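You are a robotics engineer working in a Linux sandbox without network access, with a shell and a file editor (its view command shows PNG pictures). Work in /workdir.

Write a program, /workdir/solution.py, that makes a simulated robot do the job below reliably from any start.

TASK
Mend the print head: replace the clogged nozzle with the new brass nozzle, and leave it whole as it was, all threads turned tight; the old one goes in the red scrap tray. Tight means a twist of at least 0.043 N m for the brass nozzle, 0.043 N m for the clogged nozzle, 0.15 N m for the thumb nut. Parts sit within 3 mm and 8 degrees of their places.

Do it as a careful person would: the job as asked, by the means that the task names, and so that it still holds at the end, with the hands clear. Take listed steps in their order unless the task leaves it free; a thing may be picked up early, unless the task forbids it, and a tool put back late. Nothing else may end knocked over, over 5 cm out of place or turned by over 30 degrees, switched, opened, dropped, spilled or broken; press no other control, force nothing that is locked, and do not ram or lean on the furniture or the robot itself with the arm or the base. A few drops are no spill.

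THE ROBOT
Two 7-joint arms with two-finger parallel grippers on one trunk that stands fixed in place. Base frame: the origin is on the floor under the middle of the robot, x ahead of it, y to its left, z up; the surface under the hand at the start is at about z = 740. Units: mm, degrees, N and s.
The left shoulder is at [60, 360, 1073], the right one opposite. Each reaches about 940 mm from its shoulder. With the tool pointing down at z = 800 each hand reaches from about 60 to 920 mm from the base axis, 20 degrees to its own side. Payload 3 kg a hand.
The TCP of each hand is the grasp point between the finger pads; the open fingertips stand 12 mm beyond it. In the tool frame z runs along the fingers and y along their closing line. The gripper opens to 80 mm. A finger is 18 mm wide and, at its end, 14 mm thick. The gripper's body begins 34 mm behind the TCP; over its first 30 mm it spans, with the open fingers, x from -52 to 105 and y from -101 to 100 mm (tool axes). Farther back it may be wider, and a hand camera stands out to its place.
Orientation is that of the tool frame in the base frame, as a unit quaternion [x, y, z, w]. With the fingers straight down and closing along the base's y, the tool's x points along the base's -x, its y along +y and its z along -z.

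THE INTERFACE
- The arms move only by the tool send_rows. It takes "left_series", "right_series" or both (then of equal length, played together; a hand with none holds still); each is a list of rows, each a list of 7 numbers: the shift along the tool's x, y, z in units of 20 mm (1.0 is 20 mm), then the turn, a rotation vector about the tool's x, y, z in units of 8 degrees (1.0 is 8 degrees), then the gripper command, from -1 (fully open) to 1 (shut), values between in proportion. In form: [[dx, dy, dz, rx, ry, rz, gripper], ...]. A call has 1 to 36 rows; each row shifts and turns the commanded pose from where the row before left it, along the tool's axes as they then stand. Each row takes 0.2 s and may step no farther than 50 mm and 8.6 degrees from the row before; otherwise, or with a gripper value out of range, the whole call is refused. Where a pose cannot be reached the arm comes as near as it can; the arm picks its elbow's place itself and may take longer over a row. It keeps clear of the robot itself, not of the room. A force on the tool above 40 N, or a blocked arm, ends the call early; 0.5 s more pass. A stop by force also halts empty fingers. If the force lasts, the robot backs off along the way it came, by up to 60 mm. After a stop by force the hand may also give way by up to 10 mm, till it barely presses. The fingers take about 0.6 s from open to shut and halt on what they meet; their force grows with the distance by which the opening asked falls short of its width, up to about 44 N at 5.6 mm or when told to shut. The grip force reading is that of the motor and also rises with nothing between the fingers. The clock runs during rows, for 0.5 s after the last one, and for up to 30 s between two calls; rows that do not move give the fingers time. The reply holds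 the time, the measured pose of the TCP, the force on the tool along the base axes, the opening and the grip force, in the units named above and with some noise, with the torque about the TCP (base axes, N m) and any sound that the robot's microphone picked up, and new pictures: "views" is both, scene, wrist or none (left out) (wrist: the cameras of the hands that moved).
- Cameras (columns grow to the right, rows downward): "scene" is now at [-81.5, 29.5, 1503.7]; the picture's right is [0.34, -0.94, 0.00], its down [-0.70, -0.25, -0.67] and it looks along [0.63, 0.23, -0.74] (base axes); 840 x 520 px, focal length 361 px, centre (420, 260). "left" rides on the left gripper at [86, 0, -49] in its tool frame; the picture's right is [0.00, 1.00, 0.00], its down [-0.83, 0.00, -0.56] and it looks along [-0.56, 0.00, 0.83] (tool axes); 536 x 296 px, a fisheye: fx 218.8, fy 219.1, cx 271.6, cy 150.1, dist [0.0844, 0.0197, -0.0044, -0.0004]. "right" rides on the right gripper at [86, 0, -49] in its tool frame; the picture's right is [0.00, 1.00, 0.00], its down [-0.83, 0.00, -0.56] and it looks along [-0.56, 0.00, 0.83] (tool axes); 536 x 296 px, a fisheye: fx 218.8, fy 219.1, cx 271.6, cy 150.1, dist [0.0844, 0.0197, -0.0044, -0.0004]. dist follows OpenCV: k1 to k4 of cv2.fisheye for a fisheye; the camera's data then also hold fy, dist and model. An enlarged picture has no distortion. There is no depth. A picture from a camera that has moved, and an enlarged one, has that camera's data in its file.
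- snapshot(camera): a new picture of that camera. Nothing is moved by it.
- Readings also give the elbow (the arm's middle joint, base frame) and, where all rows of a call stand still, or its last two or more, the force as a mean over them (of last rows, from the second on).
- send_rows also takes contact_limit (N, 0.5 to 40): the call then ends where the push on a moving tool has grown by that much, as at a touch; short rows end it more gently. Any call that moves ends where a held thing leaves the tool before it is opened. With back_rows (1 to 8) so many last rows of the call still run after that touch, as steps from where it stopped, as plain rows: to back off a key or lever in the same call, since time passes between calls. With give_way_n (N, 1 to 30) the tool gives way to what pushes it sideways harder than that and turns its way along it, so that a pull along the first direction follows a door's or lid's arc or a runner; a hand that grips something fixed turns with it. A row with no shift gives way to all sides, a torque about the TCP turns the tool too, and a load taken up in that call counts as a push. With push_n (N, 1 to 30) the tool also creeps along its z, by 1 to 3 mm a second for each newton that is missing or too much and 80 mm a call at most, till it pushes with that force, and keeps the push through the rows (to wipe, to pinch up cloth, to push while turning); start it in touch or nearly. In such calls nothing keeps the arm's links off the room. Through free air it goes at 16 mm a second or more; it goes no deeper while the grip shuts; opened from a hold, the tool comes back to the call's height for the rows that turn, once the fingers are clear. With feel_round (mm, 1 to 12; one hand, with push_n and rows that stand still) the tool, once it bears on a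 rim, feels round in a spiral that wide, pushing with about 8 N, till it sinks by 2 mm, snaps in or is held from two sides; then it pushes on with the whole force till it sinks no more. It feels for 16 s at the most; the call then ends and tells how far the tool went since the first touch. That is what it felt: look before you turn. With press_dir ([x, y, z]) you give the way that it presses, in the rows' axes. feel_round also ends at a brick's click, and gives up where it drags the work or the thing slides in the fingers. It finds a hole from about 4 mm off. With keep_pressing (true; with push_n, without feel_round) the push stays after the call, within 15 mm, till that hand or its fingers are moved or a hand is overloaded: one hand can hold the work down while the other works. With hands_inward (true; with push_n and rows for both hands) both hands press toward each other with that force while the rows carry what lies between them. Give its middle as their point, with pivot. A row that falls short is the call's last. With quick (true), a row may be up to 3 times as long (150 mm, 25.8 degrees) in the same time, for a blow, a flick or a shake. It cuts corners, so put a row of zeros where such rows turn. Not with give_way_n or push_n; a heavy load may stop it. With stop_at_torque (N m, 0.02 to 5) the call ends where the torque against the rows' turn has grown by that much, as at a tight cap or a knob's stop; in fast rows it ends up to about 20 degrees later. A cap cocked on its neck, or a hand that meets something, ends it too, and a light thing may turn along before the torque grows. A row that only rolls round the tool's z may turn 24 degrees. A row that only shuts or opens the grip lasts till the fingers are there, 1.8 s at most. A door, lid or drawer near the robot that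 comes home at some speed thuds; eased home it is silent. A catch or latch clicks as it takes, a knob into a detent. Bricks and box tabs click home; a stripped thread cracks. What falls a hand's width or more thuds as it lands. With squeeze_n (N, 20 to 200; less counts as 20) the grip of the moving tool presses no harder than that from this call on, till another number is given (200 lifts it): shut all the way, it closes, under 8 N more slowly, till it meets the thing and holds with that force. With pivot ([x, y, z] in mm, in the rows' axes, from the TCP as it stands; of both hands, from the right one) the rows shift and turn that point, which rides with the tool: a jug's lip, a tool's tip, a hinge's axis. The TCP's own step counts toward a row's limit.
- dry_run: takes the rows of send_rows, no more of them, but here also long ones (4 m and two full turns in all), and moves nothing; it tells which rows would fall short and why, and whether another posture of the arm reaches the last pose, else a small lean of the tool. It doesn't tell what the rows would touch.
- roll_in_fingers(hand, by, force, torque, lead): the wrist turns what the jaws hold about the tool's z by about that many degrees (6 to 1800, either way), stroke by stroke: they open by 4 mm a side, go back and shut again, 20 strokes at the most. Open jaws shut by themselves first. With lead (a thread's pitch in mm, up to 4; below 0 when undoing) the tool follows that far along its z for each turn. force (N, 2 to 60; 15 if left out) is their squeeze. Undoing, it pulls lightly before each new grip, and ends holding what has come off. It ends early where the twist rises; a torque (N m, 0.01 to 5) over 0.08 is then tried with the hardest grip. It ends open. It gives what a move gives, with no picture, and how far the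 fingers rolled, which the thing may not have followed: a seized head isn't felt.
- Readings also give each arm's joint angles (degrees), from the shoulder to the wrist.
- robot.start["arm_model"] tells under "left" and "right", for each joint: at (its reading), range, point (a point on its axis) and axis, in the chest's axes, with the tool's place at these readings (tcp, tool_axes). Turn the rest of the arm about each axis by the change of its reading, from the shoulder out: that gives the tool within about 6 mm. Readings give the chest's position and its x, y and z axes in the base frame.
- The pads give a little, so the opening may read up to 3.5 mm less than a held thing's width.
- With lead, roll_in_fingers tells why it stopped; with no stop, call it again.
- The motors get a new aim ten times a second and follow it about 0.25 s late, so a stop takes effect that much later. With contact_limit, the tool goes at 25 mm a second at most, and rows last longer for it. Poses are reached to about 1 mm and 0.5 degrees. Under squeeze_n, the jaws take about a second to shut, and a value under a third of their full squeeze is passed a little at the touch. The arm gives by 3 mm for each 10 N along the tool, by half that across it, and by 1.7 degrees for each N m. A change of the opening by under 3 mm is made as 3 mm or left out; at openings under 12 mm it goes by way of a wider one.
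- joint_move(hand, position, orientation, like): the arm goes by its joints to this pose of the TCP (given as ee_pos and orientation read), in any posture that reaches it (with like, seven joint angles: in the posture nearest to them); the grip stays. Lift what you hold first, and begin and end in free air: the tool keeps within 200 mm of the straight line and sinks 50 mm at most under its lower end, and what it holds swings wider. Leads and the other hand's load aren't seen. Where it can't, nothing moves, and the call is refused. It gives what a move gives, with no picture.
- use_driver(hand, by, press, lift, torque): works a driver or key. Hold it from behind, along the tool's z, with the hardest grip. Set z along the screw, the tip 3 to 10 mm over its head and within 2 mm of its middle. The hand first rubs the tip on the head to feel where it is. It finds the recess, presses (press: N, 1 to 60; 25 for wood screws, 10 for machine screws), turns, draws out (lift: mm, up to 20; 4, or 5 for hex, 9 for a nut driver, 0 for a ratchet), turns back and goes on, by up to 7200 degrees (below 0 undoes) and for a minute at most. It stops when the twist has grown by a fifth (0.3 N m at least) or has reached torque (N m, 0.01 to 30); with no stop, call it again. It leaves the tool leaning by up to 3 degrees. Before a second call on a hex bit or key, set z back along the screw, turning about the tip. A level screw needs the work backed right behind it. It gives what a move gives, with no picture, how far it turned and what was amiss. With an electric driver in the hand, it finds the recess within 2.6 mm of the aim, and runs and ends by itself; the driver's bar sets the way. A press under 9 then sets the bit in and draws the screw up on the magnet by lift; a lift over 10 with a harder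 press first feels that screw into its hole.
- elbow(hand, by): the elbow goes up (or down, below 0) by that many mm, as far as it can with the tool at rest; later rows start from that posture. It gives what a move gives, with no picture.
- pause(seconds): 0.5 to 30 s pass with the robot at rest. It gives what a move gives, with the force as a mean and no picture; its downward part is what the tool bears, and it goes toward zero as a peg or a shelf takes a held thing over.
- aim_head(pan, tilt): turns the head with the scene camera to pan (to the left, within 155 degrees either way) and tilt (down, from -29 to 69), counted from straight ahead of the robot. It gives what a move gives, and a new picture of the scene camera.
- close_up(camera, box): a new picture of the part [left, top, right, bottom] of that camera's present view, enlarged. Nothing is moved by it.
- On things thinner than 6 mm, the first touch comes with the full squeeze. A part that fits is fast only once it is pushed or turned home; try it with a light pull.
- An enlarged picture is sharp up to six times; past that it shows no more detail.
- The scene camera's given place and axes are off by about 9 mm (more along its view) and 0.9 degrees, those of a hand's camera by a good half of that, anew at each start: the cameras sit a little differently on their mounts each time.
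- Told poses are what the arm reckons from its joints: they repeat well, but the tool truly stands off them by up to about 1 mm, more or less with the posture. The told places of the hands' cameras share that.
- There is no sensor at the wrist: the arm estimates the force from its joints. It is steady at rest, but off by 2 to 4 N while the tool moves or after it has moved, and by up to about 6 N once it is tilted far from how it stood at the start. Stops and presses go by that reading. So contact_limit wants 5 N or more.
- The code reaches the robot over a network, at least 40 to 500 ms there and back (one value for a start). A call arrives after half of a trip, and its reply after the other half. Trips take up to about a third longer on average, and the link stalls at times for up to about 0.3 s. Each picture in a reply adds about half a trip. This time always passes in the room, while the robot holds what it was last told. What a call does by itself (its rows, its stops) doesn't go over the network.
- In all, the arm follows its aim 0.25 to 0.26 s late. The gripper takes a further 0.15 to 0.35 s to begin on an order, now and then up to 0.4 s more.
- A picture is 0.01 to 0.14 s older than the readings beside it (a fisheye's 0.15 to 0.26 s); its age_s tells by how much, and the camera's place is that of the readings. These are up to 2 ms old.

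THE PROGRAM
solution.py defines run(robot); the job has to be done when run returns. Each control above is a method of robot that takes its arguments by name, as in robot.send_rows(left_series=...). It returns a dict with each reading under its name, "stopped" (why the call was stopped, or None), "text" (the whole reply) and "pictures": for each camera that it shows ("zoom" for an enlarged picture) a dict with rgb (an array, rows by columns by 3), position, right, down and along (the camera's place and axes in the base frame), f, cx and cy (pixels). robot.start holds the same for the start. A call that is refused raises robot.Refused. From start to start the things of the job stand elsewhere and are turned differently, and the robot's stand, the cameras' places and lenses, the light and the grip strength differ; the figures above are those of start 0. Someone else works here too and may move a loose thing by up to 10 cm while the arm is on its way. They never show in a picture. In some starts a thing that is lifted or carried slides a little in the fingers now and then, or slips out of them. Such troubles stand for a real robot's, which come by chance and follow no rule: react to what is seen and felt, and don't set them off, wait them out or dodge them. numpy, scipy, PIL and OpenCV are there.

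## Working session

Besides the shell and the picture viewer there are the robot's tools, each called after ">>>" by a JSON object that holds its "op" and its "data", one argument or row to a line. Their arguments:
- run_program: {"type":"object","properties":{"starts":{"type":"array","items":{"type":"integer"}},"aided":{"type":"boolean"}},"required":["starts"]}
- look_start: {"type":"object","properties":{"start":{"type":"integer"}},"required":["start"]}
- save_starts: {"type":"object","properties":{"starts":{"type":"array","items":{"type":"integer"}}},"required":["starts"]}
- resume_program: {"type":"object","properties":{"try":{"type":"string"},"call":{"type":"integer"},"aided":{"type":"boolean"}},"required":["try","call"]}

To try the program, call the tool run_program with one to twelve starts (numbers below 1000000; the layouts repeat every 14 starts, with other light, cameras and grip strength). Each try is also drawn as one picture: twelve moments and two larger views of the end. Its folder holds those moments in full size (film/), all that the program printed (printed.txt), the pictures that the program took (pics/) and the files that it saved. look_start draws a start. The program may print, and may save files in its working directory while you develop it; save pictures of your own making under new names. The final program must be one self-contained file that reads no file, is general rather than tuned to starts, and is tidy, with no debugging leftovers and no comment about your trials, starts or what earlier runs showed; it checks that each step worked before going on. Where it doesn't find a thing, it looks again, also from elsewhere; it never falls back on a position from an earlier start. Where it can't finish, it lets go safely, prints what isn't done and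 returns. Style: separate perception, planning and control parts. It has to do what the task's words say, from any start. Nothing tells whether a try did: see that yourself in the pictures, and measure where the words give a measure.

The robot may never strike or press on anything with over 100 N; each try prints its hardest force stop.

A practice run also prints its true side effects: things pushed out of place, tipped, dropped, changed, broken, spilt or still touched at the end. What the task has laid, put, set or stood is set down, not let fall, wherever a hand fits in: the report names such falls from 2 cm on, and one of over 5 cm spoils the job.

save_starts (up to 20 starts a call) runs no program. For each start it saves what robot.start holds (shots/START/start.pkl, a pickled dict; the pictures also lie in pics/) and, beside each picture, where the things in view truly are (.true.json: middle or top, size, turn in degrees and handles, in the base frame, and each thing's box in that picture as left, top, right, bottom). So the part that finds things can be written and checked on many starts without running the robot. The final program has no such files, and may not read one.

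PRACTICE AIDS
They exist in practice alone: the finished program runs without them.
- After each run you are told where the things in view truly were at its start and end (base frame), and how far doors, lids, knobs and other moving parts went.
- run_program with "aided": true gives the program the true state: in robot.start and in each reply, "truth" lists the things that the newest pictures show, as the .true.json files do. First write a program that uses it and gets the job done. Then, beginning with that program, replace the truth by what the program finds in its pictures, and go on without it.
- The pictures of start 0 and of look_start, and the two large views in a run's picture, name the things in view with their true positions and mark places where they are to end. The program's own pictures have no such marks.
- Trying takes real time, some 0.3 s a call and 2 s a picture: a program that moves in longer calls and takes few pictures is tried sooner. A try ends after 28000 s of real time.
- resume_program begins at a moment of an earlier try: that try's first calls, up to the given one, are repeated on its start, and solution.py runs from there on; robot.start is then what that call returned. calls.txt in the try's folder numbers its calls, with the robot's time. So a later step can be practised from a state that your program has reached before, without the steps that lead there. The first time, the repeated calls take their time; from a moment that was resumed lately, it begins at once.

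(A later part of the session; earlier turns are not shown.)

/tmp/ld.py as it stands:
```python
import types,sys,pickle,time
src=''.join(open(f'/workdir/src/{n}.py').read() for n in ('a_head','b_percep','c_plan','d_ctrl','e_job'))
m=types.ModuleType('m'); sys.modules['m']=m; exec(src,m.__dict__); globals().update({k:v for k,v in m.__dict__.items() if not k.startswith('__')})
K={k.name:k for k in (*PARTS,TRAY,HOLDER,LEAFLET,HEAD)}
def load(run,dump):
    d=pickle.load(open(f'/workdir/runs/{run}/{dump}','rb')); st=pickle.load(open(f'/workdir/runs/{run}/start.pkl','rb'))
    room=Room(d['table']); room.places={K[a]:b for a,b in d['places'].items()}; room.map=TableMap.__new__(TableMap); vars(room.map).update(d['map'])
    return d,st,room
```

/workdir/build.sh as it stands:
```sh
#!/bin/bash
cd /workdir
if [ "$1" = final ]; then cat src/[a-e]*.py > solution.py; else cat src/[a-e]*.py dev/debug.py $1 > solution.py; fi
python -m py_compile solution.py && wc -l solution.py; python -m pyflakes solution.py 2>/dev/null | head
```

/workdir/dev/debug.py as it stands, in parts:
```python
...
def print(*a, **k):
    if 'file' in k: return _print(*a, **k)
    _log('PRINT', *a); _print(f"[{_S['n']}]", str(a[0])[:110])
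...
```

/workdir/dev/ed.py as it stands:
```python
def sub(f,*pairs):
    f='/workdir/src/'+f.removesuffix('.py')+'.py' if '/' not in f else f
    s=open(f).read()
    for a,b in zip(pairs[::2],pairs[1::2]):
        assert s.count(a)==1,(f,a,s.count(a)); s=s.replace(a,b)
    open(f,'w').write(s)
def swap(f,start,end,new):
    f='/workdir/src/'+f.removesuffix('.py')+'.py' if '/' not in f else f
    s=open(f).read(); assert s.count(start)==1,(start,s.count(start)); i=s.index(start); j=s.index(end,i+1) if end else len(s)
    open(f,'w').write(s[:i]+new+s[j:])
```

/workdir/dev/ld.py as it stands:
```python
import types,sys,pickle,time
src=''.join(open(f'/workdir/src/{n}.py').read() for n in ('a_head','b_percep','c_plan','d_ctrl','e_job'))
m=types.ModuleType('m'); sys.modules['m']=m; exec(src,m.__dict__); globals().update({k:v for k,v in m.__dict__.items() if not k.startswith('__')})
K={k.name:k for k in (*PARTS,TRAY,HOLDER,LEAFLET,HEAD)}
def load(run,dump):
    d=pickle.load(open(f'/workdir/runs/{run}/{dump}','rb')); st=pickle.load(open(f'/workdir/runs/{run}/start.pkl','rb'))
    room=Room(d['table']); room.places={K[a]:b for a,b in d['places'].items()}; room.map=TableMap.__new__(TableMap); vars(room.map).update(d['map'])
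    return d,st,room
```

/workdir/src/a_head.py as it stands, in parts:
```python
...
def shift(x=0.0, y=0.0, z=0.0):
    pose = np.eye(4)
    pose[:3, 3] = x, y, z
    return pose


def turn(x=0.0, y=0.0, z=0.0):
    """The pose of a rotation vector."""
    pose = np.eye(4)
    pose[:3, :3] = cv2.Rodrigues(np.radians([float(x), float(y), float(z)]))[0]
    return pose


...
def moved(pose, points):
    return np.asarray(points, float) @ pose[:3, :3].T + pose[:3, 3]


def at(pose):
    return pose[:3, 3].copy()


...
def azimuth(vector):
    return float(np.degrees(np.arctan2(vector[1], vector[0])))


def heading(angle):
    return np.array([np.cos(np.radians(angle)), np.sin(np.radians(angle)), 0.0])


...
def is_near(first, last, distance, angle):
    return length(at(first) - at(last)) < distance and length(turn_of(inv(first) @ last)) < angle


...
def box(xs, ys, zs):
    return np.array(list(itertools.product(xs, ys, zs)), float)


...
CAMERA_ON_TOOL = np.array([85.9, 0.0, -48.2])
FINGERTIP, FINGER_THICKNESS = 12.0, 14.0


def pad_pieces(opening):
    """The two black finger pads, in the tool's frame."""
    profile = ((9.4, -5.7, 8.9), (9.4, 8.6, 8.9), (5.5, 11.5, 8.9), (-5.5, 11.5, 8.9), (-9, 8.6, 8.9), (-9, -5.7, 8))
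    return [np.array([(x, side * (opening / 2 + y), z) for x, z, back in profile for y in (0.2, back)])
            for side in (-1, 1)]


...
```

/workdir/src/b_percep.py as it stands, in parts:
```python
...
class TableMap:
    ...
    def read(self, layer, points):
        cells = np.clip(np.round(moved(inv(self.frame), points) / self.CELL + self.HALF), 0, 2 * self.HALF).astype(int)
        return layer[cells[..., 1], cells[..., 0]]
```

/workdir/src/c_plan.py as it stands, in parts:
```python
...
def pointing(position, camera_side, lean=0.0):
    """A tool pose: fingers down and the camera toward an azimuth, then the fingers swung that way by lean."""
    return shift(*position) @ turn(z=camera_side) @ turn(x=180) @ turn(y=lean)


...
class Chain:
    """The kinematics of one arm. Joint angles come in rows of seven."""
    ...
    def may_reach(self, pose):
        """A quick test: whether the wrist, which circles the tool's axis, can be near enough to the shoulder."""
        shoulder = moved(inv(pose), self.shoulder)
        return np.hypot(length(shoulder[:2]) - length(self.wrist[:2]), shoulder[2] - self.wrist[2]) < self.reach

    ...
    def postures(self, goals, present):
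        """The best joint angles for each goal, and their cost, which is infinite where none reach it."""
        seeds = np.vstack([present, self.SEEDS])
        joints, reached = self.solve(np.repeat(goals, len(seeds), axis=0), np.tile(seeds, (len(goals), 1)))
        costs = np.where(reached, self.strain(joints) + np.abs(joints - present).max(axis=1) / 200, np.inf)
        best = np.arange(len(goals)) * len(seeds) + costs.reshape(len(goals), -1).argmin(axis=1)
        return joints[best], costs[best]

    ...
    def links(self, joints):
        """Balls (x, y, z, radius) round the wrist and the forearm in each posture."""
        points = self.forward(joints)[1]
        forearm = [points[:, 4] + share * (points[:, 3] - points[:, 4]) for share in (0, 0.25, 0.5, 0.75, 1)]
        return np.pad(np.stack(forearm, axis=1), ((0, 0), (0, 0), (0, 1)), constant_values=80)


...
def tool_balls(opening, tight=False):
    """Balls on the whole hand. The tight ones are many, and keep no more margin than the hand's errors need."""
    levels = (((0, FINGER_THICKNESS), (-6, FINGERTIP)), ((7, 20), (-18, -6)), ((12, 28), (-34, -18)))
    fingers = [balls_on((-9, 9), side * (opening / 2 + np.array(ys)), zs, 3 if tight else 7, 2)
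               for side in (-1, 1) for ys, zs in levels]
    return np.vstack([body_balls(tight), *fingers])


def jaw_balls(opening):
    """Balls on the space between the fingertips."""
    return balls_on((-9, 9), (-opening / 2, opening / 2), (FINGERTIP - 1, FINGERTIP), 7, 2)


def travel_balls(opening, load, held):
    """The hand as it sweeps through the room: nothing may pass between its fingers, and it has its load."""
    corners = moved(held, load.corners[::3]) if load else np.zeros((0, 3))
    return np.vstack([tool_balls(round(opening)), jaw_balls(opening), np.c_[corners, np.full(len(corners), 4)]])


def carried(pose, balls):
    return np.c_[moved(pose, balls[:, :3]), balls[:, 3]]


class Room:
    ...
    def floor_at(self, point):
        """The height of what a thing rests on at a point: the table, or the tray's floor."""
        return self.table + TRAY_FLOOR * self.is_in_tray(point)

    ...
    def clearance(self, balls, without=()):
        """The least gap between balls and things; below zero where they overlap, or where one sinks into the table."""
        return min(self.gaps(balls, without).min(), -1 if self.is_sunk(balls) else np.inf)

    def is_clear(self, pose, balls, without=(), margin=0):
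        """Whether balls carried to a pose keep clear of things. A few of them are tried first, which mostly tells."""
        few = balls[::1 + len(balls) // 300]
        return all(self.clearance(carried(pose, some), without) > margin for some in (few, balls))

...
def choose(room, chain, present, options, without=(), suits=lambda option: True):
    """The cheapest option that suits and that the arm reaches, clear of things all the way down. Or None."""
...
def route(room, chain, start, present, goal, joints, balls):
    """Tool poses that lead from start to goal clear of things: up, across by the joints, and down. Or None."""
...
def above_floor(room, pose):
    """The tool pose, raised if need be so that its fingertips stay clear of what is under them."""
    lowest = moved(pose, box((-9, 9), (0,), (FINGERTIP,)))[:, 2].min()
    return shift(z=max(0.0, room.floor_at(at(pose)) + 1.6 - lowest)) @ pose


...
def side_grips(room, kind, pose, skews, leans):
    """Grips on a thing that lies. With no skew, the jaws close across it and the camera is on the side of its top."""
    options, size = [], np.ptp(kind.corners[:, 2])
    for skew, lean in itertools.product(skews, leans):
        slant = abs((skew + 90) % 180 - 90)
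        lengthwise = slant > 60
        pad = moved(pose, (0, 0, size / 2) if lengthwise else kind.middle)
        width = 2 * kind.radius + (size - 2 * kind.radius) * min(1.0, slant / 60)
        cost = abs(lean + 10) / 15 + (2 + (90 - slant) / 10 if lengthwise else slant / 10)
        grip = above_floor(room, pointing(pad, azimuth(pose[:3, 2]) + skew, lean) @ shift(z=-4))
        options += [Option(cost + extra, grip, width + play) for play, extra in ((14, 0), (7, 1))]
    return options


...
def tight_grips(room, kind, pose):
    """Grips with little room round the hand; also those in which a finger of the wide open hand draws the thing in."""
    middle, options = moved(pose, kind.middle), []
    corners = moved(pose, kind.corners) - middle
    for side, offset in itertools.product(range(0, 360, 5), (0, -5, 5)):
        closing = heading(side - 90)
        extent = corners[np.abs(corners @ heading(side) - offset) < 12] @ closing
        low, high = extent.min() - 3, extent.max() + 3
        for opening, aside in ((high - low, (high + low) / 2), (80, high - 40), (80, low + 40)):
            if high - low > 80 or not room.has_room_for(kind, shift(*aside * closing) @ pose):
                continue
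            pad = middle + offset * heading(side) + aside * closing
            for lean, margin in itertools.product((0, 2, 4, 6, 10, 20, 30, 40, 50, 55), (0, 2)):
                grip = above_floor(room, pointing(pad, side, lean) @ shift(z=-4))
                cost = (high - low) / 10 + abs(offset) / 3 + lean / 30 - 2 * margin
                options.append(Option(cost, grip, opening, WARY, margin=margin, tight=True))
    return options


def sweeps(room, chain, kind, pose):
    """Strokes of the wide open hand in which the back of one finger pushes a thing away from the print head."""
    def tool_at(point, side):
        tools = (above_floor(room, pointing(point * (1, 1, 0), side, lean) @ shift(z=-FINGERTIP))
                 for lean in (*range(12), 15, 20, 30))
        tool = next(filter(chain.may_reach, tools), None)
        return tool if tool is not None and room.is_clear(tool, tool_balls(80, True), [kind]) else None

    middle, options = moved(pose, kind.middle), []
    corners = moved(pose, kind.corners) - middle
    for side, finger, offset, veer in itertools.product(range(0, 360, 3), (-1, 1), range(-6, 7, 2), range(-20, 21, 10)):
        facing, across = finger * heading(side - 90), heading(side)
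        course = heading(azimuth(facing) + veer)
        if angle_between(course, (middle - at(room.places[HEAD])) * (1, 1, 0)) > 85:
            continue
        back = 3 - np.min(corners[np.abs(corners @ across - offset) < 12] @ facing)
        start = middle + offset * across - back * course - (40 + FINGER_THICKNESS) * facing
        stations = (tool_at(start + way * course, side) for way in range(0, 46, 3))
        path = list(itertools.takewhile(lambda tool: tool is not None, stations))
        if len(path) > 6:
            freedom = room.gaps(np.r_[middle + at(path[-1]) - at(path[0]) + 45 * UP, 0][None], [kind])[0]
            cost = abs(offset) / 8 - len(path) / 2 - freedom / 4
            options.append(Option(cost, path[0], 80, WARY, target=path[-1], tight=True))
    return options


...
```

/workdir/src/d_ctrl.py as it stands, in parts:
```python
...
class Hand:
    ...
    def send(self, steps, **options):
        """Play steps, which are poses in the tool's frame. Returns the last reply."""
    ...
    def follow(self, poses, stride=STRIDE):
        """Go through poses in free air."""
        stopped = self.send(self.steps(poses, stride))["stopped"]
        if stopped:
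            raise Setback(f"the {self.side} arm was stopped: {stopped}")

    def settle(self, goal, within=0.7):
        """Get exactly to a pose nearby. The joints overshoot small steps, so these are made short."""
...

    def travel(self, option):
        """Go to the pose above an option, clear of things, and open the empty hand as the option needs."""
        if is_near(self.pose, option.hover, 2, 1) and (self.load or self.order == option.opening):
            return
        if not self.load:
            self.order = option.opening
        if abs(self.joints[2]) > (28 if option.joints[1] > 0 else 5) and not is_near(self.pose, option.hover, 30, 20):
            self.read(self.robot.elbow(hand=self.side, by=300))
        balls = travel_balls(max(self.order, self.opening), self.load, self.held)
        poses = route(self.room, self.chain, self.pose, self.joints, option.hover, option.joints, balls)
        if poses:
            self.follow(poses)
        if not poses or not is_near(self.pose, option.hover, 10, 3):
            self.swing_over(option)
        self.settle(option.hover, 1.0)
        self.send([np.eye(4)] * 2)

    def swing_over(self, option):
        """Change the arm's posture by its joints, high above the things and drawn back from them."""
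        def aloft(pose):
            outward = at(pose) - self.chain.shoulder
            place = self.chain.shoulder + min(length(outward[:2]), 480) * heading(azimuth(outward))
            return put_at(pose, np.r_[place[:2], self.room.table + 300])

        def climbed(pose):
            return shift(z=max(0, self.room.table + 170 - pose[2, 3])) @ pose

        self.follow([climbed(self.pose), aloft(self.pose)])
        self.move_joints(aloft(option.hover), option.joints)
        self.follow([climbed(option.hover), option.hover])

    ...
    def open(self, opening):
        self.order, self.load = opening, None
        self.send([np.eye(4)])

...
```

```bash
cd /workdir && cat > /tmp/e.py <<'E'
exec(open('/workdir/dev/ed.py').read())
sub('c_plan','''    lowest = moved(pose, box((-9, 9), (0,), (FINGERTIP,)))[:, 2].min()
    return shift(z=max(0.0, room.floor_at(at(pose)) + 1.6 - lowest)) @ pose
''','''    lowest = moved(pose, PAD_PROFILE)[:, 2].min()
    return shift(z=max(0.0, room.floor_at(at(pose)) + 2.1 - lowest)) @ pose
''',
'''        lengthwise = slant > 60
''','''        lengthwise = slant > 60
        if lengthwise and slant < 80:       # the pads would slip off its ends
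            continue
''',
'''    for side, finger, offset, veer in itertools.product(range(0, 360, 3), (-1, 1), range(-6, 7, 2), range(-20, 21, 10)):
''','''    strokes = itertools.product(range(0, 360, 3), (-1, 1), range(-10, 11, 2), range(-30, 31, 10))
    for side, finger, offset, veer in strokes:
''',
'cost = abs(offset) / 8 - len(path) / 2 - freedom / 4','cost = (offset / 5) ** 2 - len(path) / 2 - freedom / 4')
sub('a_head','''FINGERTIP, FINGER_THICKNESS = 12.0, 14.0
''','''FINGERTIP, FINGER_THICKNESS = 12.0, 14.0
PAD_PROFILE = np.array([(9.4, 0, -5.7), (9.4, 0, 8.6), (5.5, 0, 11.5), (-5.5, 0, 11.5), (-9, 0, 8.6), (-9, 0, -5.7)])
''','''    profile = ((9.4, -5.7, 8.9), (9.4, 8.6, 8.9), (5.5, 11.5, 8.9), (-5.5, 11.5, 8.9), (-9, 8.6, 8.9), (-9, -5.7, 8))
    return [np.array([(x, side * (opening / 2 + y), z) for x, z, back in profile for y in (0.2, back)])
            for side in (-1, 1)]
''','''    return [np.vstack([PAD_PROFILE + np.outer(side * (opening / 2 + np.array(ys)), (0, 1, 0))
                       for ys in ([0.2], [8.9] * 5 + [8])]) for side in (-1, 1)]
''')
swap('d_ctrl','    def travel(self','    def swing_over','''    def travel(self, option):
        """Go to the pose above an option, clear of things. An empty hand narrows at the start and widens at the end."""
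        opening = self.order if self.load else option.opening
        if is_near(self.pose, option.hover, 2, 1) and self.order == opening:
            return
        self.order = min(self.order, opening)
        if np.abs(self.joints[1:3]).min() > 27 and not is_near(self.pose, option.hover, 30, 20):
            self.read(self.robot.elbow(hand=self.side, by=300))
        balls = travel_balls(self.opening if self.load else self.order, self.load, self.held)
        poses = route(self.room, self.chain, self.pose, self.joints, option.hover, option.joints, balls)
        if poses:
            self.follow(poses)
        if not poses or not is_near(self.pose, option.hover, 10, 3):
            self.swing_over(option)
        self.settle(option.hover, 1.0)
        self.order = opening
        self.send([np.eye(4)] * 2)

''')
E
python /tmp/e.py; ./build.sh; awk 'length>120{print FILENAME": "FNR}' src/*.py; cat > /tmp/a.py <<'E'
exec(open('/workdir/dev/ld.py').read())
np.set_printoptions(precision=1,suppress=True,linewidth=200)
print(pad_pieces(20)[0])
def tool(T):
    side = azimuth(T[:3, 1]) + 90
    return f"{at(T)} s{(side + 180) % 360 - 180:.0f} l{np.degrees(np.arctan2(T[:3, 2] @ heading(side), -T[2, 2])):.0f}"
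d,st,room=load('042_start121','dump_287_setback.pkl')
for pose in (shift(783.4,-10.2,747.4)@turn(z=110.4)@turn(y=90),shift(765.8,-25.8,747.4)@turn(z=24)@turn(y=90),shift(767.9,-0.1,747.4)@turn(z=44)@turn(y=90)):
  room.places[NEW_NOZZLE]=pose
  print(moved(pose,NEW_NOZZLE.middle))
  for side in ('left','right'):
    ch=Chain(st,side)
    for f in (any_grips,tight_grips,lambda r,k,p: sweeps(r,ch,k,p)):
        t=time.time(); S=f(room,NEW_NOZZLE,pose)
        o=choose(room,ch,d['hands'][side]['joints'],S,[NEW_NOZZLE],lambda o: room.is_clear(o.pose,jaw_balls(o.opening),[NEW_NOZZLE])); print(' ',side,f.__name__,len(S),round(time.time()-t),o and (round(o.cost,1),tool(o.pose),o.opening,o.target is not None and tool(o.target)))
E
python /tmp/a.py
```

```text
1954 solution.py
[[  9.4 -10.2  -5.7]
 [  9.4 -10.2   8.6]
 [  5.5 -10.2  11.5]
 [ -5.5 -10.2  11.5]
 [ -9.  -10.2   8.6]
 [ -9.  -10.2  -5.7]
 [  9.4 -18.9  -5.7]
 [  9.4 -18.9   8.6]
 [  5.5 -18.9  11.5]
 [ -5.5 -18.9  11.5]
 [ -9.  -18.9   8.6]
 [ -9.  -18.   -5.7]]
[774.9  12.8 747.4]
  left any_grips 1080 0 None
  left tight_grips 9960 4 None
  left <lambda> 0 9 None
  right any_grips 1080 0 None
  right tight_grips 9960 3 None
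  right <lambda> 0 9 None
[788.2 -15.8 747.4]
  left any_grips 1080 0 None
  left tight_grips 11880 3 None
  left <lambda> 11 16 (np.float64(-10.8), '[818.6  43.5 755.2] s-24 l10', 80, '[811.9  17.4 755.3] s-24 l11')
  right any_grips 1080 0 (np.float64(8.4), '[783.2 -20.2 755.7] s104 l30', np.float64(51.0), False)
  right tight_grips 11880 3 (np.float64(-0.4), '[782.7 -44.6 755. ] s-10 l6', 80, False)
  right <lambda> 0 13 None
[785.5  16.9 747.4]
  left any_grips 1080 0 None
  left tight_grips 10680 4 None
  left <lambda> 28 19 (np.float64(-13.5), '[802.1  80.8 754.5] s-12 l1', 80, '[814.4  38.3 755.2] s-12 l9')
  right any_grips 1080 0 None
  right tight_grips 10680 3 None
  right <lambda> 0 11 None
```

```bash
cd /workdir && cat > /tmp/a.py <<'E'
exec(open('/workdir/dev/ld.py').read())
np.set_printoptions(precision=1,suppress=True,linewidth=200)
d,st,room=load('042_start121','dump_287_setback.pkl')
pose=shift(783.4,-10.2,747.4)@turn(z=110.4)@turn(y=90); room.places[NEW_NOZZLE]=pose
rng=np.random.default_rng(0); chains={s:Chain(st,s) for s in ('left','right')}
cor=moved(pose,NEW_NOZZLE.corners); out=[]
t=time.time()
while time.time()-t<100:
    side,lean,roll=rng.uniform(0,360),rng.uniform(-20,60),rng.uniform(-22,22)*rng.integers(2); op=rng.choice([0,80]); f=rng.choice([-1,1])
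    tip=np.r_[rng.uniform(-9,9),f*(op/2+rng.uniform(0,14)),10]
    T=pointing((0,0,0),side,lean)@turn(x=roll)
    where=rng.choice(['tipend','top','inner'])
    target={'tipend':moved(pose,(0,0,36)),'top':moved(pose,(0,0,24))+(0,0,8),'inner':moved(pose,(0,0,3))-(5,0,0)}[where]
    T=shift(*(target-moved(T,tip)))@T
    if not any(c.may_reach(T) for c in chains.values()): continue
    if room.is_clear(T,tool_balls(int(op),True),[NEW_NOZZLE]):
        for s,c in chains.items():
            if c.may_reach(T):
                j,cost=c.postures([T],c.zero)
                if np.isfinite(cost[0]) and room.clearance(c.links(j)[0])>0: out.append((where,s,int(op),round(side),round(lean),round(roll),at(T).round()))
print(len(out))
for o in sorted(out,key=lambda o:o[:4])[::max(1,len(out)//50)]: print(*o)
E
python /tmp/a.py
```

```text
114
inner right 0 71 54 16 [791. -12. 758.]
inner right 0 82 57 3 [784. -12. 759.]
inner right 0 85 53 0 [785. -12. 759.]
inner right 0 87 44 0 [785. -12. 757.]
inner right 0 87 53 8 [783. -10. 760.]
inner right 0 89 46 0 [782. -10. 759.]
inner right 0 90 51 0 [789. -11. 759.]
inner right 0 91 39 -2 [782. -14. 755.]
inner right 0 92 47 0 [781. -10. 759.]
inner right 0 93 48 0 [784.  -9. 761.]
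inner right 0 93 41 0 [787.  -7. 761.]
inner right 0 94 53 -5 [785. -11. 760.]
inner right 0 94 52 0 [787. -10. 759.]
inner right 0 96 45 0 [784. -12. 756.]
inner right 0 96 47 0 [784. -13. 755.]
inner right 0 97 50 0 [785.  -9. 760.]
inner right 0 99 38 -14 [779. -10. 759.]
inner right 0 99 42 0 [783. -10. 758.]
inner right 0 100 36 0 [783.  -9. 758.]
inner right 0 102 30 -12 [783. -12. 757.]
inner right 0 103 53 -13 [788. -10. 762.]
inner right 0 106 46 -16 [790. -13. 757.]
inner right 80 0 0 0 [782. -59. 757.]
inner right 80 74 59 -1 [826. -27. 760.]
inner right 80 78 58 0 [828. -22. 760.]
inner right 80 81 48 0 [825. -21. 756.]
inner right 80 93 58 -10 [827. -17. 764.]
inner right 80 97 55 -17 [824. -18. 766.]
inner right 80 102 35 -19 [826. -11. 771.]
inner right 80 115 44 0 [742. -27. 758.]
inner right 80 119 47 2 [735. -37. 759.]
inner right 80 166 6 0 [773. -57. 757.]
inner right 80 176 4 1 [774. -59. 758.]
inner right 80 318 -3 17 [808.  14. 768.]
inner right 80 348 6 0 [774. -52. 758.]
inner right 80 349 -7 0 [771. -61. 757.]
inner right 80 350 -6 0 [773. -60. 757.]
inner right 80 351 2 1 [776. -57. 757.]
inner right 80 353 -1 0 [778. -57. 757.]
inner right 80 354 -6 0 [772. -57. 758.]
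inner right 80 356 -3 0 [779. -50. 757.]
inner right 80 358 3 0 [780. -53. 758.]
inner right 80 359 -2 0 [776. -50. 757.]
top right 0 91 53 0 [788.  -0. 755.]
top right 0 99 56 -4 [787.   4. 760.]
top right 0 102 58 -11 [787.   6. 764.]
top right 0 117 39 -13 [784.   3. 760.]
top right 0 121 42 -19 [781.   7. 764.]
top right 80 104 51 8 [736.  -9. 768.]
top right 80 109 60 0 [738.  -8. 763.]
top right 80 110 54 0 [738.  -7. 764.]
top right 80 112 52 0 [738. -14. 758.]
top right 80 113 53 0 [740.  -9. 764.]
top right 80 114 57 0 [737. -14. 761.]
top right 80 115 52 0 [739. -15. 759.]
top right 80 355 6 0 [778. -40. 766.]
top right 80 359 4 0 [782. -40. 766.]
```

```bash
cd /workdir && cat > /tmp/e.py <<'E'
exec(open('/workdir/dev/ed.py').read())
sub('c_plan','''    strokes = itertools.product(range(0, 360, 3), (-1, 1), range(-10, 11, 2), range(-30, 31, 10))
    for side, finger, offset, veer in strokes:
''','''    for side, finger, offset, veer in itertools.product(range(0, 360, 3), (-1, 1), range(-6, 7, 2), range(-20, 21, 10)):
''','cost = (offset / 5) ** 2 - len(path) / 2 - freedom / 4','cost = abs(offset) / 8 - len(path) / 2 - freedom / 4',
'''    for side, offset in itertools.product(range(0, 360, 5), (0, -5, 5)):
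        closing = heading(side - 90)
''','''    for side, offset in itertools.product(range(0, 360, 5), (0, -5, 5, -21)):
        if np.min(corners @ heading(side)) > offset - 1:
            continue
        closing = heading(side - 90)
''')
E
python /tmp/e.py; ./build.sh; cat > /tmp/a.py <<'E'
exec(open('/workdir/dev/ld.py').read())
np.set_printoptions(precision=1,suppress=True,linewidth=200)
def tool(T):
    side = azimuth(T[:3, 1]) + 90
    return f"{at(T)} s{(side + 180) % 360 - 180:.0f} l{np.degrees(np.arctan2(T[:3, 2] @ heading(side), -T[2, 2])):.0f}"
d,st,room=load('042_start121','dump_287_setback.pkl')
for pose in (shift(783.4,-10.2,747.4)@turn(z=110.4)@turn(y=90),):
  room.places[NEW_NOZZLE]=pose
  print(moved(pose,NEW_NOZZLE.middle))
  for side in ('right',):
    ch=Chain(st,side)
    for f in (tight_grips,):
        t=time.time(); S=f(room,NEW_NOZZLE,pose)
        o=choose(room,ch,d['hands'][side]['joints'],S,[NEW_NOZZLE],lambda o: room.is_clear(o.pose,jaw_balls(o.opening),[NEW_NOZZLE])); print(' ',side,f.__name__,len(S),round(time.time()-t),o and (round(o.cost,1),tool(o.pose),o.opening,o.target is not None and tool(o.target)))
        R=[(room.clearance(carried(o.pose,tool_balls(round(o.opening),True)),[NEW_NOZZLE]),o) for o in S if o.opening<16 and o.margin==0]
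        for c,o in sorted(R,key=lambda r:-r[0])[:6]: print(round(c,1),tool(o.pose),o.opening,ch.may_reach(o.pose))
E
python /tmp/a.py
```

```text
1955 solution.py
[774.9  12.8 747.4]
  right tight_grips 10500 3 None
0.1 [783.7 -10.6 755.3] s130 l40 10.145052792264124 False
0.1 [784.3 -11.1 755.3] s135 l40 10.000638879807118 False
-0.9 [783.   -9.6 755.7] s125 l30 10.257920350120694 False
-1.1 [783.3 -10.1 755.3] s125 l40 10.257920350120694 False
-1.7 [783.1  -9.7 755.3] s120 l40 10.338382563110244 False
-2.0 [783.3 -10.1 755.7] s130 l30 10.145052792264124 False
```

```bash
cd /workdir && grep -n "def tight_grips" -A42 src/c_plan.py
```

```text
348:def tight_grips(room, kind, pose):
349-    """Grips with little room round the hand; also those in which a finger of the wide open hand draws the thing in."""
350-    middle, options = moved(pose, kind.middle), []
351-    corners = moved(pose, kind.corners) - middle
352-    for side, offset in itertools.product(range(0, 360, 5), (0, -5, 5, -21)):
353-        if np.min(corners @ heading(side)) > offset - 1:
354-            continue
355-        closing = heading(side - 90)
356-        extent = corners[np.abs(corners @ heading(side) - offset) < 12] @ closing
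357-        low, high = extent.min() - 3, extent.max() + 3
358-        for opening, aside in ((high - low, (high + low) / 2), (80, high - 40), (80, low + 40)):
359-            if high - low > 80 or not room.has_room_for(kind, shift(*aside * closing) @ pose):
360-                continue
361-            pad = middle + offset * heading(side) + aside * closing
362-            for lean, margin in itertools.product((0, 2, 4, 6, 10, 20, 30, 40, 50, 55), (0, 2)):
363-                grip = above_floor(room, pointing(pad, side, lean) @ shift(z=-4))
364-                cost = (high - low) / 10 + abs(offset) / 3 + lean / 30 - 2 * margin
365-                options.append(Option(cost, grip, opening, WARY, margin=margin, tight=True))
366-    return options
367-
368-
369-def sweeps(room, chain, kind, pose):
370-    """Strokes of the wide open hand in which the back of one finger pushes a thing away from the print head."""
371-    def tool_at(point, side):
372-        tools = (above_floor(room, pointing(point * (1, 1, 0), side, lean) @ shift(z=-FINGERTIP))
373-                 for lean in (*range(12), 15, 20, 30))
374-        tool = next(filter(chain.may_reach, tools), None)
375-        return tool if tool is not None and room.is_clear(tool, tool_balls(80, True), [kind]) else None
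376-
377-    middle, options = moved(pose, kind.middle), []
378-    corners = moved(pose, kind.corners) - middle
379-    for side, finger, offset, veer in itertools.product(range(0, 360, 3), (-1, 1), range(-6, 7, 2), range(-20, 21, 10)):
380-        facing, across = finger * heading(side - 90), heading(side)
381-        course = heading(azimuth(facing) + veer)
382-        if angle_between(course, (middle - at(room.places[HEAD])) * (1, 1, 0)) > 85:
383-            continue
384-        back = 3 - np.min(corners[np.abs(corners @ across - offset) < 12] @ facing)
385-        start = middle + offset * across - back * course - (40 + FINGER_THICKNESS) * facing
386-        stations = (tool_at(start + way * course, side) for way in range(0, 46, 3))
387-        path = list(itertools.takewhile(lambda tool: tool is not None, stations))
388-        if len(path) > 6:
389-            freedom = room.gaps(np.r_[middle + at(path[-1]) - at(path[0]) + 45 * UP, 0][None], [kind])[0]
390-            cost = abs(offset) / 8 - len(path) / 2 - freedom / 4
```

```bash
cd /workdir && cat build.sh && cat dev/ed.py && wc -l src/*.py
```

```text
#!/bin/bash
cd /workdir
if [ "$1" = final ]; then cat src/[a-e]*.py > solution.py; else cat src/[a-e]*.py dev/debug.py $1 > solution.py; fi
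python -m py_compile solution.py && wc -l solution.py; python -m pyflakes solution.py 2>/dev/null | head
def sub(f,*pairs):
    f='/workdir/src/'+f.removesuffix('.py')+'.py' if '/' not in f else f
    s=open(f).read()
    for a,b in zip(pairs[::2],pairs[1::2]):
        assert s.count(a)==1,(f,a,s.count(a)); s=s.replace(a,b)
    open(f,'w').write(s)
def swap(f,start,end,new):
    f='/workdir/src/'+f.removesuffix('.py')+'.py' if '/' not in f else f
    s=open(f).read(); assert s.count(start)==1,(start,s.count(start)); i=s.index(start); j=s.index(end,i+1) if end else len(s)
    open(f,'w').write(s[:i]+new+s[j:])
  252 src/a_head.py
  408 src/b_percep.py
  489 src/c_plan.py
  221 src/d_ctrl.py
  476 src/e_job.py
 1846 total
```

```bash
cd /workdir && python - <<'E'
exec(open('dev/ed.py').read())
sub('c_plan', """(0, -5, 5, -21)):
        if np.min(corners @ heading(side)) > offset - 1:
            continue
""", """(0, -5, 5)):
""")
E
./build.sh && cat src/a_head.py
```

```text
1953 solution.py
"""Replace the clogged nozzle of the print head and put the head together again.

Lengths are in mm and angles in degrees. A pose is a 4 x 4 matrix, in the base frame unless said otherwise.
The file has five parts: geometry, perception, planning, control, and the job itself.
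"""
import itertools
from contextlib import suppress
from dataclasses import dataclass, field, replace
from functools import lru_cache, partial
from math import ceil

import cv2
import numpy as np
from scipy.spatial.transform import Rotation

# ======================================================================================================================
# GEOMETRY: poses, and the shapes of the things
# ======================================================================================================================

UP = np.array([0.0, 0.0, 1.0])
TABLE_HEIGHT = 740.0        # roughly; it is measured at the print head
inv = np.linalg.inv


def shift(x=0.0, y=0.0, z=0.0):
    pose = np.eye(4)
    pose[:3, 3] = x, y, z
    return pose


def turn(x=0.0, y=0.0, z=0.0):
    """The pose of a rotation vector."""
    pose = np.eye(4)
    pose[:3, :3] = cv2.Rodrigues(np.radians([float(x), float(y), float(z)]))[0]
    return pose


def turn_of(pose):
    return Rotation.from_matrix(pose[:3, :3]).as_rotvec(degrees=True)


def nudge(step):
    """The pose of three shifts and three turns."""
    return shift(*step[:3]) @ turn(*step[3:6])


def moved(pose, points):
    return np.asarray(points, float) @ pose[:3, :3].T + pose[:3, 3]


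def at(pose):
    return pose[:3, 3].copy()


def put_at(pose, position):
    return shift(*(position - at(pose))) @ pose


def length(vector):
    return float(np.linalg.norm(vector))


def azimuth(vector):
    return float(np.degrees(np.arctan2(vector[1], vector[0])))


def heading(angle):
    return np.array([np.cos(np.radians(angle)), np.sin(np.radians(angle)), 0.0])


def angle_between(a, b):
    return float(np.degrees(np.arccos(np.clip(a @ b / length(a) / length(b), -1, 1))))


def is_near(first, last, distance, angle):
    return length(at(first) - at(last)) < distance and length(turn_of(inv(first) @ last)) < angle


def stands(pose):
    return angle_between(pose[:3, 2], UP) < 25


def lies(pose):
    return abs(angle_between(pose[:3, 2], UP) - 90) < 45


def disc(radius, z, x=0.0, y=0.0, corners=40):
    angles = np.linspace(0, 2 * np.pi, corners, endpoint=False)
    return np.c_[x + radius * np.cos(angles), y + radius * np.sin(angles), np.full(corners, float(z))]


def drum(radius, bottom, top, x=0.0, y=0.0):
    return np.vstack([disc(radius, bottom, x, y), disc(radius, top, x, y)])


def box(xs, ys, zs):
    return np.array(list(itertools.product(xs, ys, zs)), float)


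@dataclass
class Colour:
    """A colour, in terms of the logarithms of red, green and blue."""
    cue: tuple                  # weights whose sum is higher on this colour than beside it
    redness: tuple = (-9, 9)    # the range of red less green
    yellowness: tuple = (-9, 9)     # of green less blue
    brightness: tuple = (0, 9)      # of green
    mirrors: bool = False           # whether it has no colour of its own but that of what is near it

    def covers(self, tones):
        red, green, blue = np.moveaxis(tones, -1, 0)
        tests = ((red - green, self.redness), (green - blue, self.yellowness), (green, self.brightness))
        return np.all([(value > low) & (value < high) for value, (low, high) in tests], axis=0)


TEAL = Colour((-0.7, 0.7, 0), redness=(-9, -0.1), yellowness=(-0.15, 0.4))
RED = Colour((0.45, -0.9, 0.45), redness=(0.6, 9))
BLUE = Colour((-0.7, 0, 0.7), redness=(-9, 0.05), yellowness=(-9, -0.15))
ORANGE = Colour((0.8, -0.2, -0.6), redness=(0.33, 0.9), yellowness=(0.4, 9))
BRASS = Colour((0, 1, -1), redness=(0.1, 0.7), yellowness=(0.6, 9))
GREY = Colour((-0.7, -0.3, 1), redness=(-0.15, 0.3), yellowness=(-0.15, 0.3))
STEEL = Colour((-0.9, -0.3, 1.5), mirrors=True)
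WHITE = Colour((-0.4, 0, 0.8), redness=(-0.15, 0.2), yellowness=(-0.15, 0.24), brightness=(4.7, 9))
DARK = Colour((-0.33, -0.34, -0.33), redness=(-0.2, 0.6), brightness=(0, 4.15))
HOLE = Colour((0.45, -1.05, 0.4))       # whatever shows through a hole in teal
WOOD = Colour((0, 1.3, -1), redness=(-0.06, 0.45), yellowness=(0.12, 0.75), brightness=(4.0, 9))


@dataclass
class Patch:
    """A region of one colour: a union of convex pieces, each given by its corners."""
    colour: Colour
    pieces: list
    facing: int = 0     # +1 or -1 for a flat mark that shows only from above or from below


@dataclass(eq=False)
class Kind:
    """A thing's look, and how it rests on the table. Its z axis points up when it is in use."""
    name: str
    shape: list                 # patches, those in front first; the first one's colour is what catches the eye
    middle: tuple               # the middle of that colour, and where the jaws take the thing
    radius: float               # about the radius of that colour, and half of what the jaws take
    rests: list                 # (pose at the table's origin, the yaws that look different)
    solids: list = None         # boxes (pose, xs, ys, zs) to keep clear of; the bounding box if left out
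    spins: tuple = (0,)         # the turns about its axis that look different and do not matter
    seat: np.ndarray = None     # its pose on the print head
    grip: float = 0.0           # the TCP's height in its frame, for a grip from above
    squeeze: float = 200.0      # N
    entry: float = 0.0          # how far above its seat it is clear of what it sits on
    thread: float = 0.0         # how far above its seat the thread starts
    torque: float = 0.0         # N m, to tighten it with
    corners: np.ndarray = field(init=False)

    def __post_init__(self):
        self.corners = np.vstack([piece for patch in self.shape for piece in patch.pieces])
        if self.solids is None:
            self.solids = [(np.eye(4), *np.c_[self.corners.min(axis=0), self.corners.max(axis=0)])]


ANY_YAW, ONE_YAW = range(0, 360, 15), (0,)
PITCH = 0.8


def lying(radius, middle):
    """A round part on its side, its top toward x."""
    return shift(z=radius) @ turn(y=90) @ shift(z=-middle)


def overturned(height):
    return shift(z=height) @ turn(x=180)


def upright_boxes(*spans):
    return [(np.eye(4), *span) for span in spans]


def nozzle_kind(name, colour):
    head = [drum(6.4, 20.1, 28.9), np.vstack([drum(3.05, 28.9, 32.7), disc(0.7, 37)])]
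    return Kind(name, [Patch(colour, head), Patch(STEEL, [drum(2.2, 0, 20.1)])], (0, 0, 24.5), 6.5,
                [(lying(6.5, 24.5), ANY_YAW)], seat=shift(z=80), grip=35.3, entry=20, thread=6, torque=0.06)


NOZZLES = NEW_NOZZLE, OLD_NOZZLE = nozzle_kind("brass nozzle", BRASS), nozzle_kind("clogged nozzle", DARK)
NUT = Kind("thumb nut",
           [Patch(RED, [drum(11.4, 6.8, 17.1), drum(7.1, 0, 6.8),
                        *(drum(4.27, 6.8, 17.1, *8.36 * heading(a)[:2])[::2] for a in range(0, 360, 45))]),
            Patch(Colour((-0.5, 1, -0.5)), [disc(4.7, 17.1)], 1), Patch(DARK, [disc(2.75, 17.1)], 1),
            Patch(DARK, [disc(2.75, 0)], -1)],
           (0, 0, 11.7), 12.7,
           [(np.eye(4), (0, 15, 30)), (overturned(17.1), (0, 15, 30)), (lying(12.2, 11.7), ANY_YAW),
            (shift(z=5.7) @ turn(y=53), ANY_YAW)],      # the last: on the edges of its collar and its lobes
           spins=(0, 15, -15), seat=shift(48, 0, 103.9), grip=23.8, entry=10.5, thread=5, torque=0.23)
SOCK = Kind("silicone sock",
            [Patch(BLUE, [np.vstack([drum(11, 0, 22.8), disc(10.4, 23.4)])]),
             Patch(DARK, [disc(4.0, 23.4)], 1), Patch(DARK, [disc(7.7, 0.8)], -1)],
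            (0, 0, 11.7), 11, [(np.eye(4), ONE_YAW), (overturned(23.4), ONE_YAW), (lying(11, 11.7), ANY_YAW)],
            seat=shift(z=88.4), grip=21.6, squeeze=20, entry=29)
DUCT = Kind("fan duct",
            [Patch(TEAL, [np.vstack([drum(24.75, 0, 15.9), disc(24.25, 16.5)]),
                          drum(9.5, 0, 14.25, x=-42), box((-42, 0), (-8.2, 8.2), (0, 13.4)),
                          drum(9.9, 0, 5.7, x=48), box((0, 48), (-7.5, 7.5), (0, 5.7))]),
             Patch(HOLE, [disc(7.8, 16.5)], 1), Patch(DARK, [disc(3.2, 14.25, x=-42)], 1),
             Patch(HOLE, [disc(12, 0)], -1)],
            (0, 0, 8), 25, [(np.eye(4), ANY_YAW), (overturned(16.5), ANY_YAW)],
            upright_boxes(((-24, 24), (-24, 24), (0, 16.5)), ((-52, 0), (-10, 10), (0, 14.3)),
                          ((0, 58), (-10, 10), (0, 6))),
            seat=shift(z=98), grip=15.5, entry=19)
PARTS = (DUCT, SOCK, NUT, *NOZZLES)
TRAY_FLOOR = 4.0
TRAY = Kind("red scrap tray",
            [Patch(RED, [np.vstack([disc(5, z, a * x, b * y, 16) for a in (-1, 1) for b in (-1, 1)
                                    for x, y, z in ((50.4, 35.5, 0), (54.6, 39.6, 23))])])],
            (0, 0, 12), 48, [(np.eye(4), range(0, 180, 10))],
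            upright_boxes(*(((-60, 60), ys, (0, 23)) for ys in ((-45, -39), (39, 45))),
                          *((xs, (-45, 45), (0, 23)) for xs in ((-60, -54), (54, 60)))))
HOLDER = Kind("holder", [Patch(GREY, [drum(14, 0, 24), box((-29, 29), (-7.5, 7.5), (0, 4))])],
              (0, 0, 12), 15, [(np.eye(4), range(0, 180, 15))],
              upright_boxes(((-14, 14), (-14, 14), (0, 25)), ((-29, 29), (-8, 8), (0, 8))))
LEAFLET = Kind("leaflet",
               [Patch(WHITE, [np.vstack([box((0,), (-210, 210), (0,)), box((137,), (-210, 210), (264,))])])],
               (68, 0, 132), 140, [(np.eye(4), range(-88, 89, 8))], [(turn(y=27), (-5, 150), (-218, 218), (0, 302))])

# The print head's frame lies on the table under the nozzle; x runs toward the stud and y toward the fan.
HEAD = Kind("print head",
            [Patch(TEAL, [moved(DUCT.seat, piece) for piece in DUCT.shape[0].pieces]),
             Patch(RED, [drum(12, 110, 121, x=48)]),
             Patch(ORANGE, [box((-65.5, 65.5), (-33, 33), (0, 4)), box((-80, 80), (-7, 7), (0, 4))])],
            (0, 0, 108), 24, [(np.eye(4), range(0, 360, 5))],
            upright_boxes(((-66, 66), (-33, 33), (0, 4)), ((-80, 80), (-7, 7), (0, 8)),         # base plate
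                          ((-52, 52), (-29, 29), (0, 17)), ((-57, 57), (-21, 21), (0, 48)),     # cradle, body
                          ((-12, 12), (-12, 12), (48, 89)), ((-7, 7), (-7, 7), (88, 100)),      # hot end
                          ((-16, 16), (0, 26), (46, 78)),                                       # fan
                          ((-63, -21), (-8, 8), (48, 82)), ((-57, -27), (-8, 8), (82, 98)),     # blower
                          ((-45, -39), (-3, 3), (98, 106)),                                     # pin
                          ((40, 56), (-8, 8), (48, 98)), ((45, 51), (-3, 3), (98, 114))))       # post, stud

CAMERA_ON_TOOL = np.array([85.9, 0.0, -48.2])
FINGERTIP, FINGER_THICKNESS = 12.0, 14.0
PAD_PROFILE = np.array([(9.4, 0, -5.7), (9.4, 0, 8.6), (5.5, 0, 11.5), (-5.5, 0, 11.5), (-9, 0, 8.6), (-9, 0, -5.7)])


def pad_pieces(opening):
    """The two black finger pads, in the tool's frame."""
    return [np.vstack([PAD_PROFILE + np.outer(side * (opening / 2 + np.array(ys)), (0, 1, 0))
                       for ys in ([0.2], [8.9] * 5 + [8])]) for side in (-1, 1)]


def hand_pieces(opening):
    """All that the hand's camera sees of its own hand, in the tool's frame."""
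    fingers = [np.vstack([box((-11, 11), side * (opening / 2 + np.array(ys)), (z,)) for ys, z in levels])
               for side in (-1, 1) for levels in ((((8, 15), 9), ((8, 15), -6)), (((8, 18), -6), ((8, 28), -34)))]
    return [*pad_pieces(opening), *fingers, box((-22, 22), (-101, 101), (-50, -34))]
```

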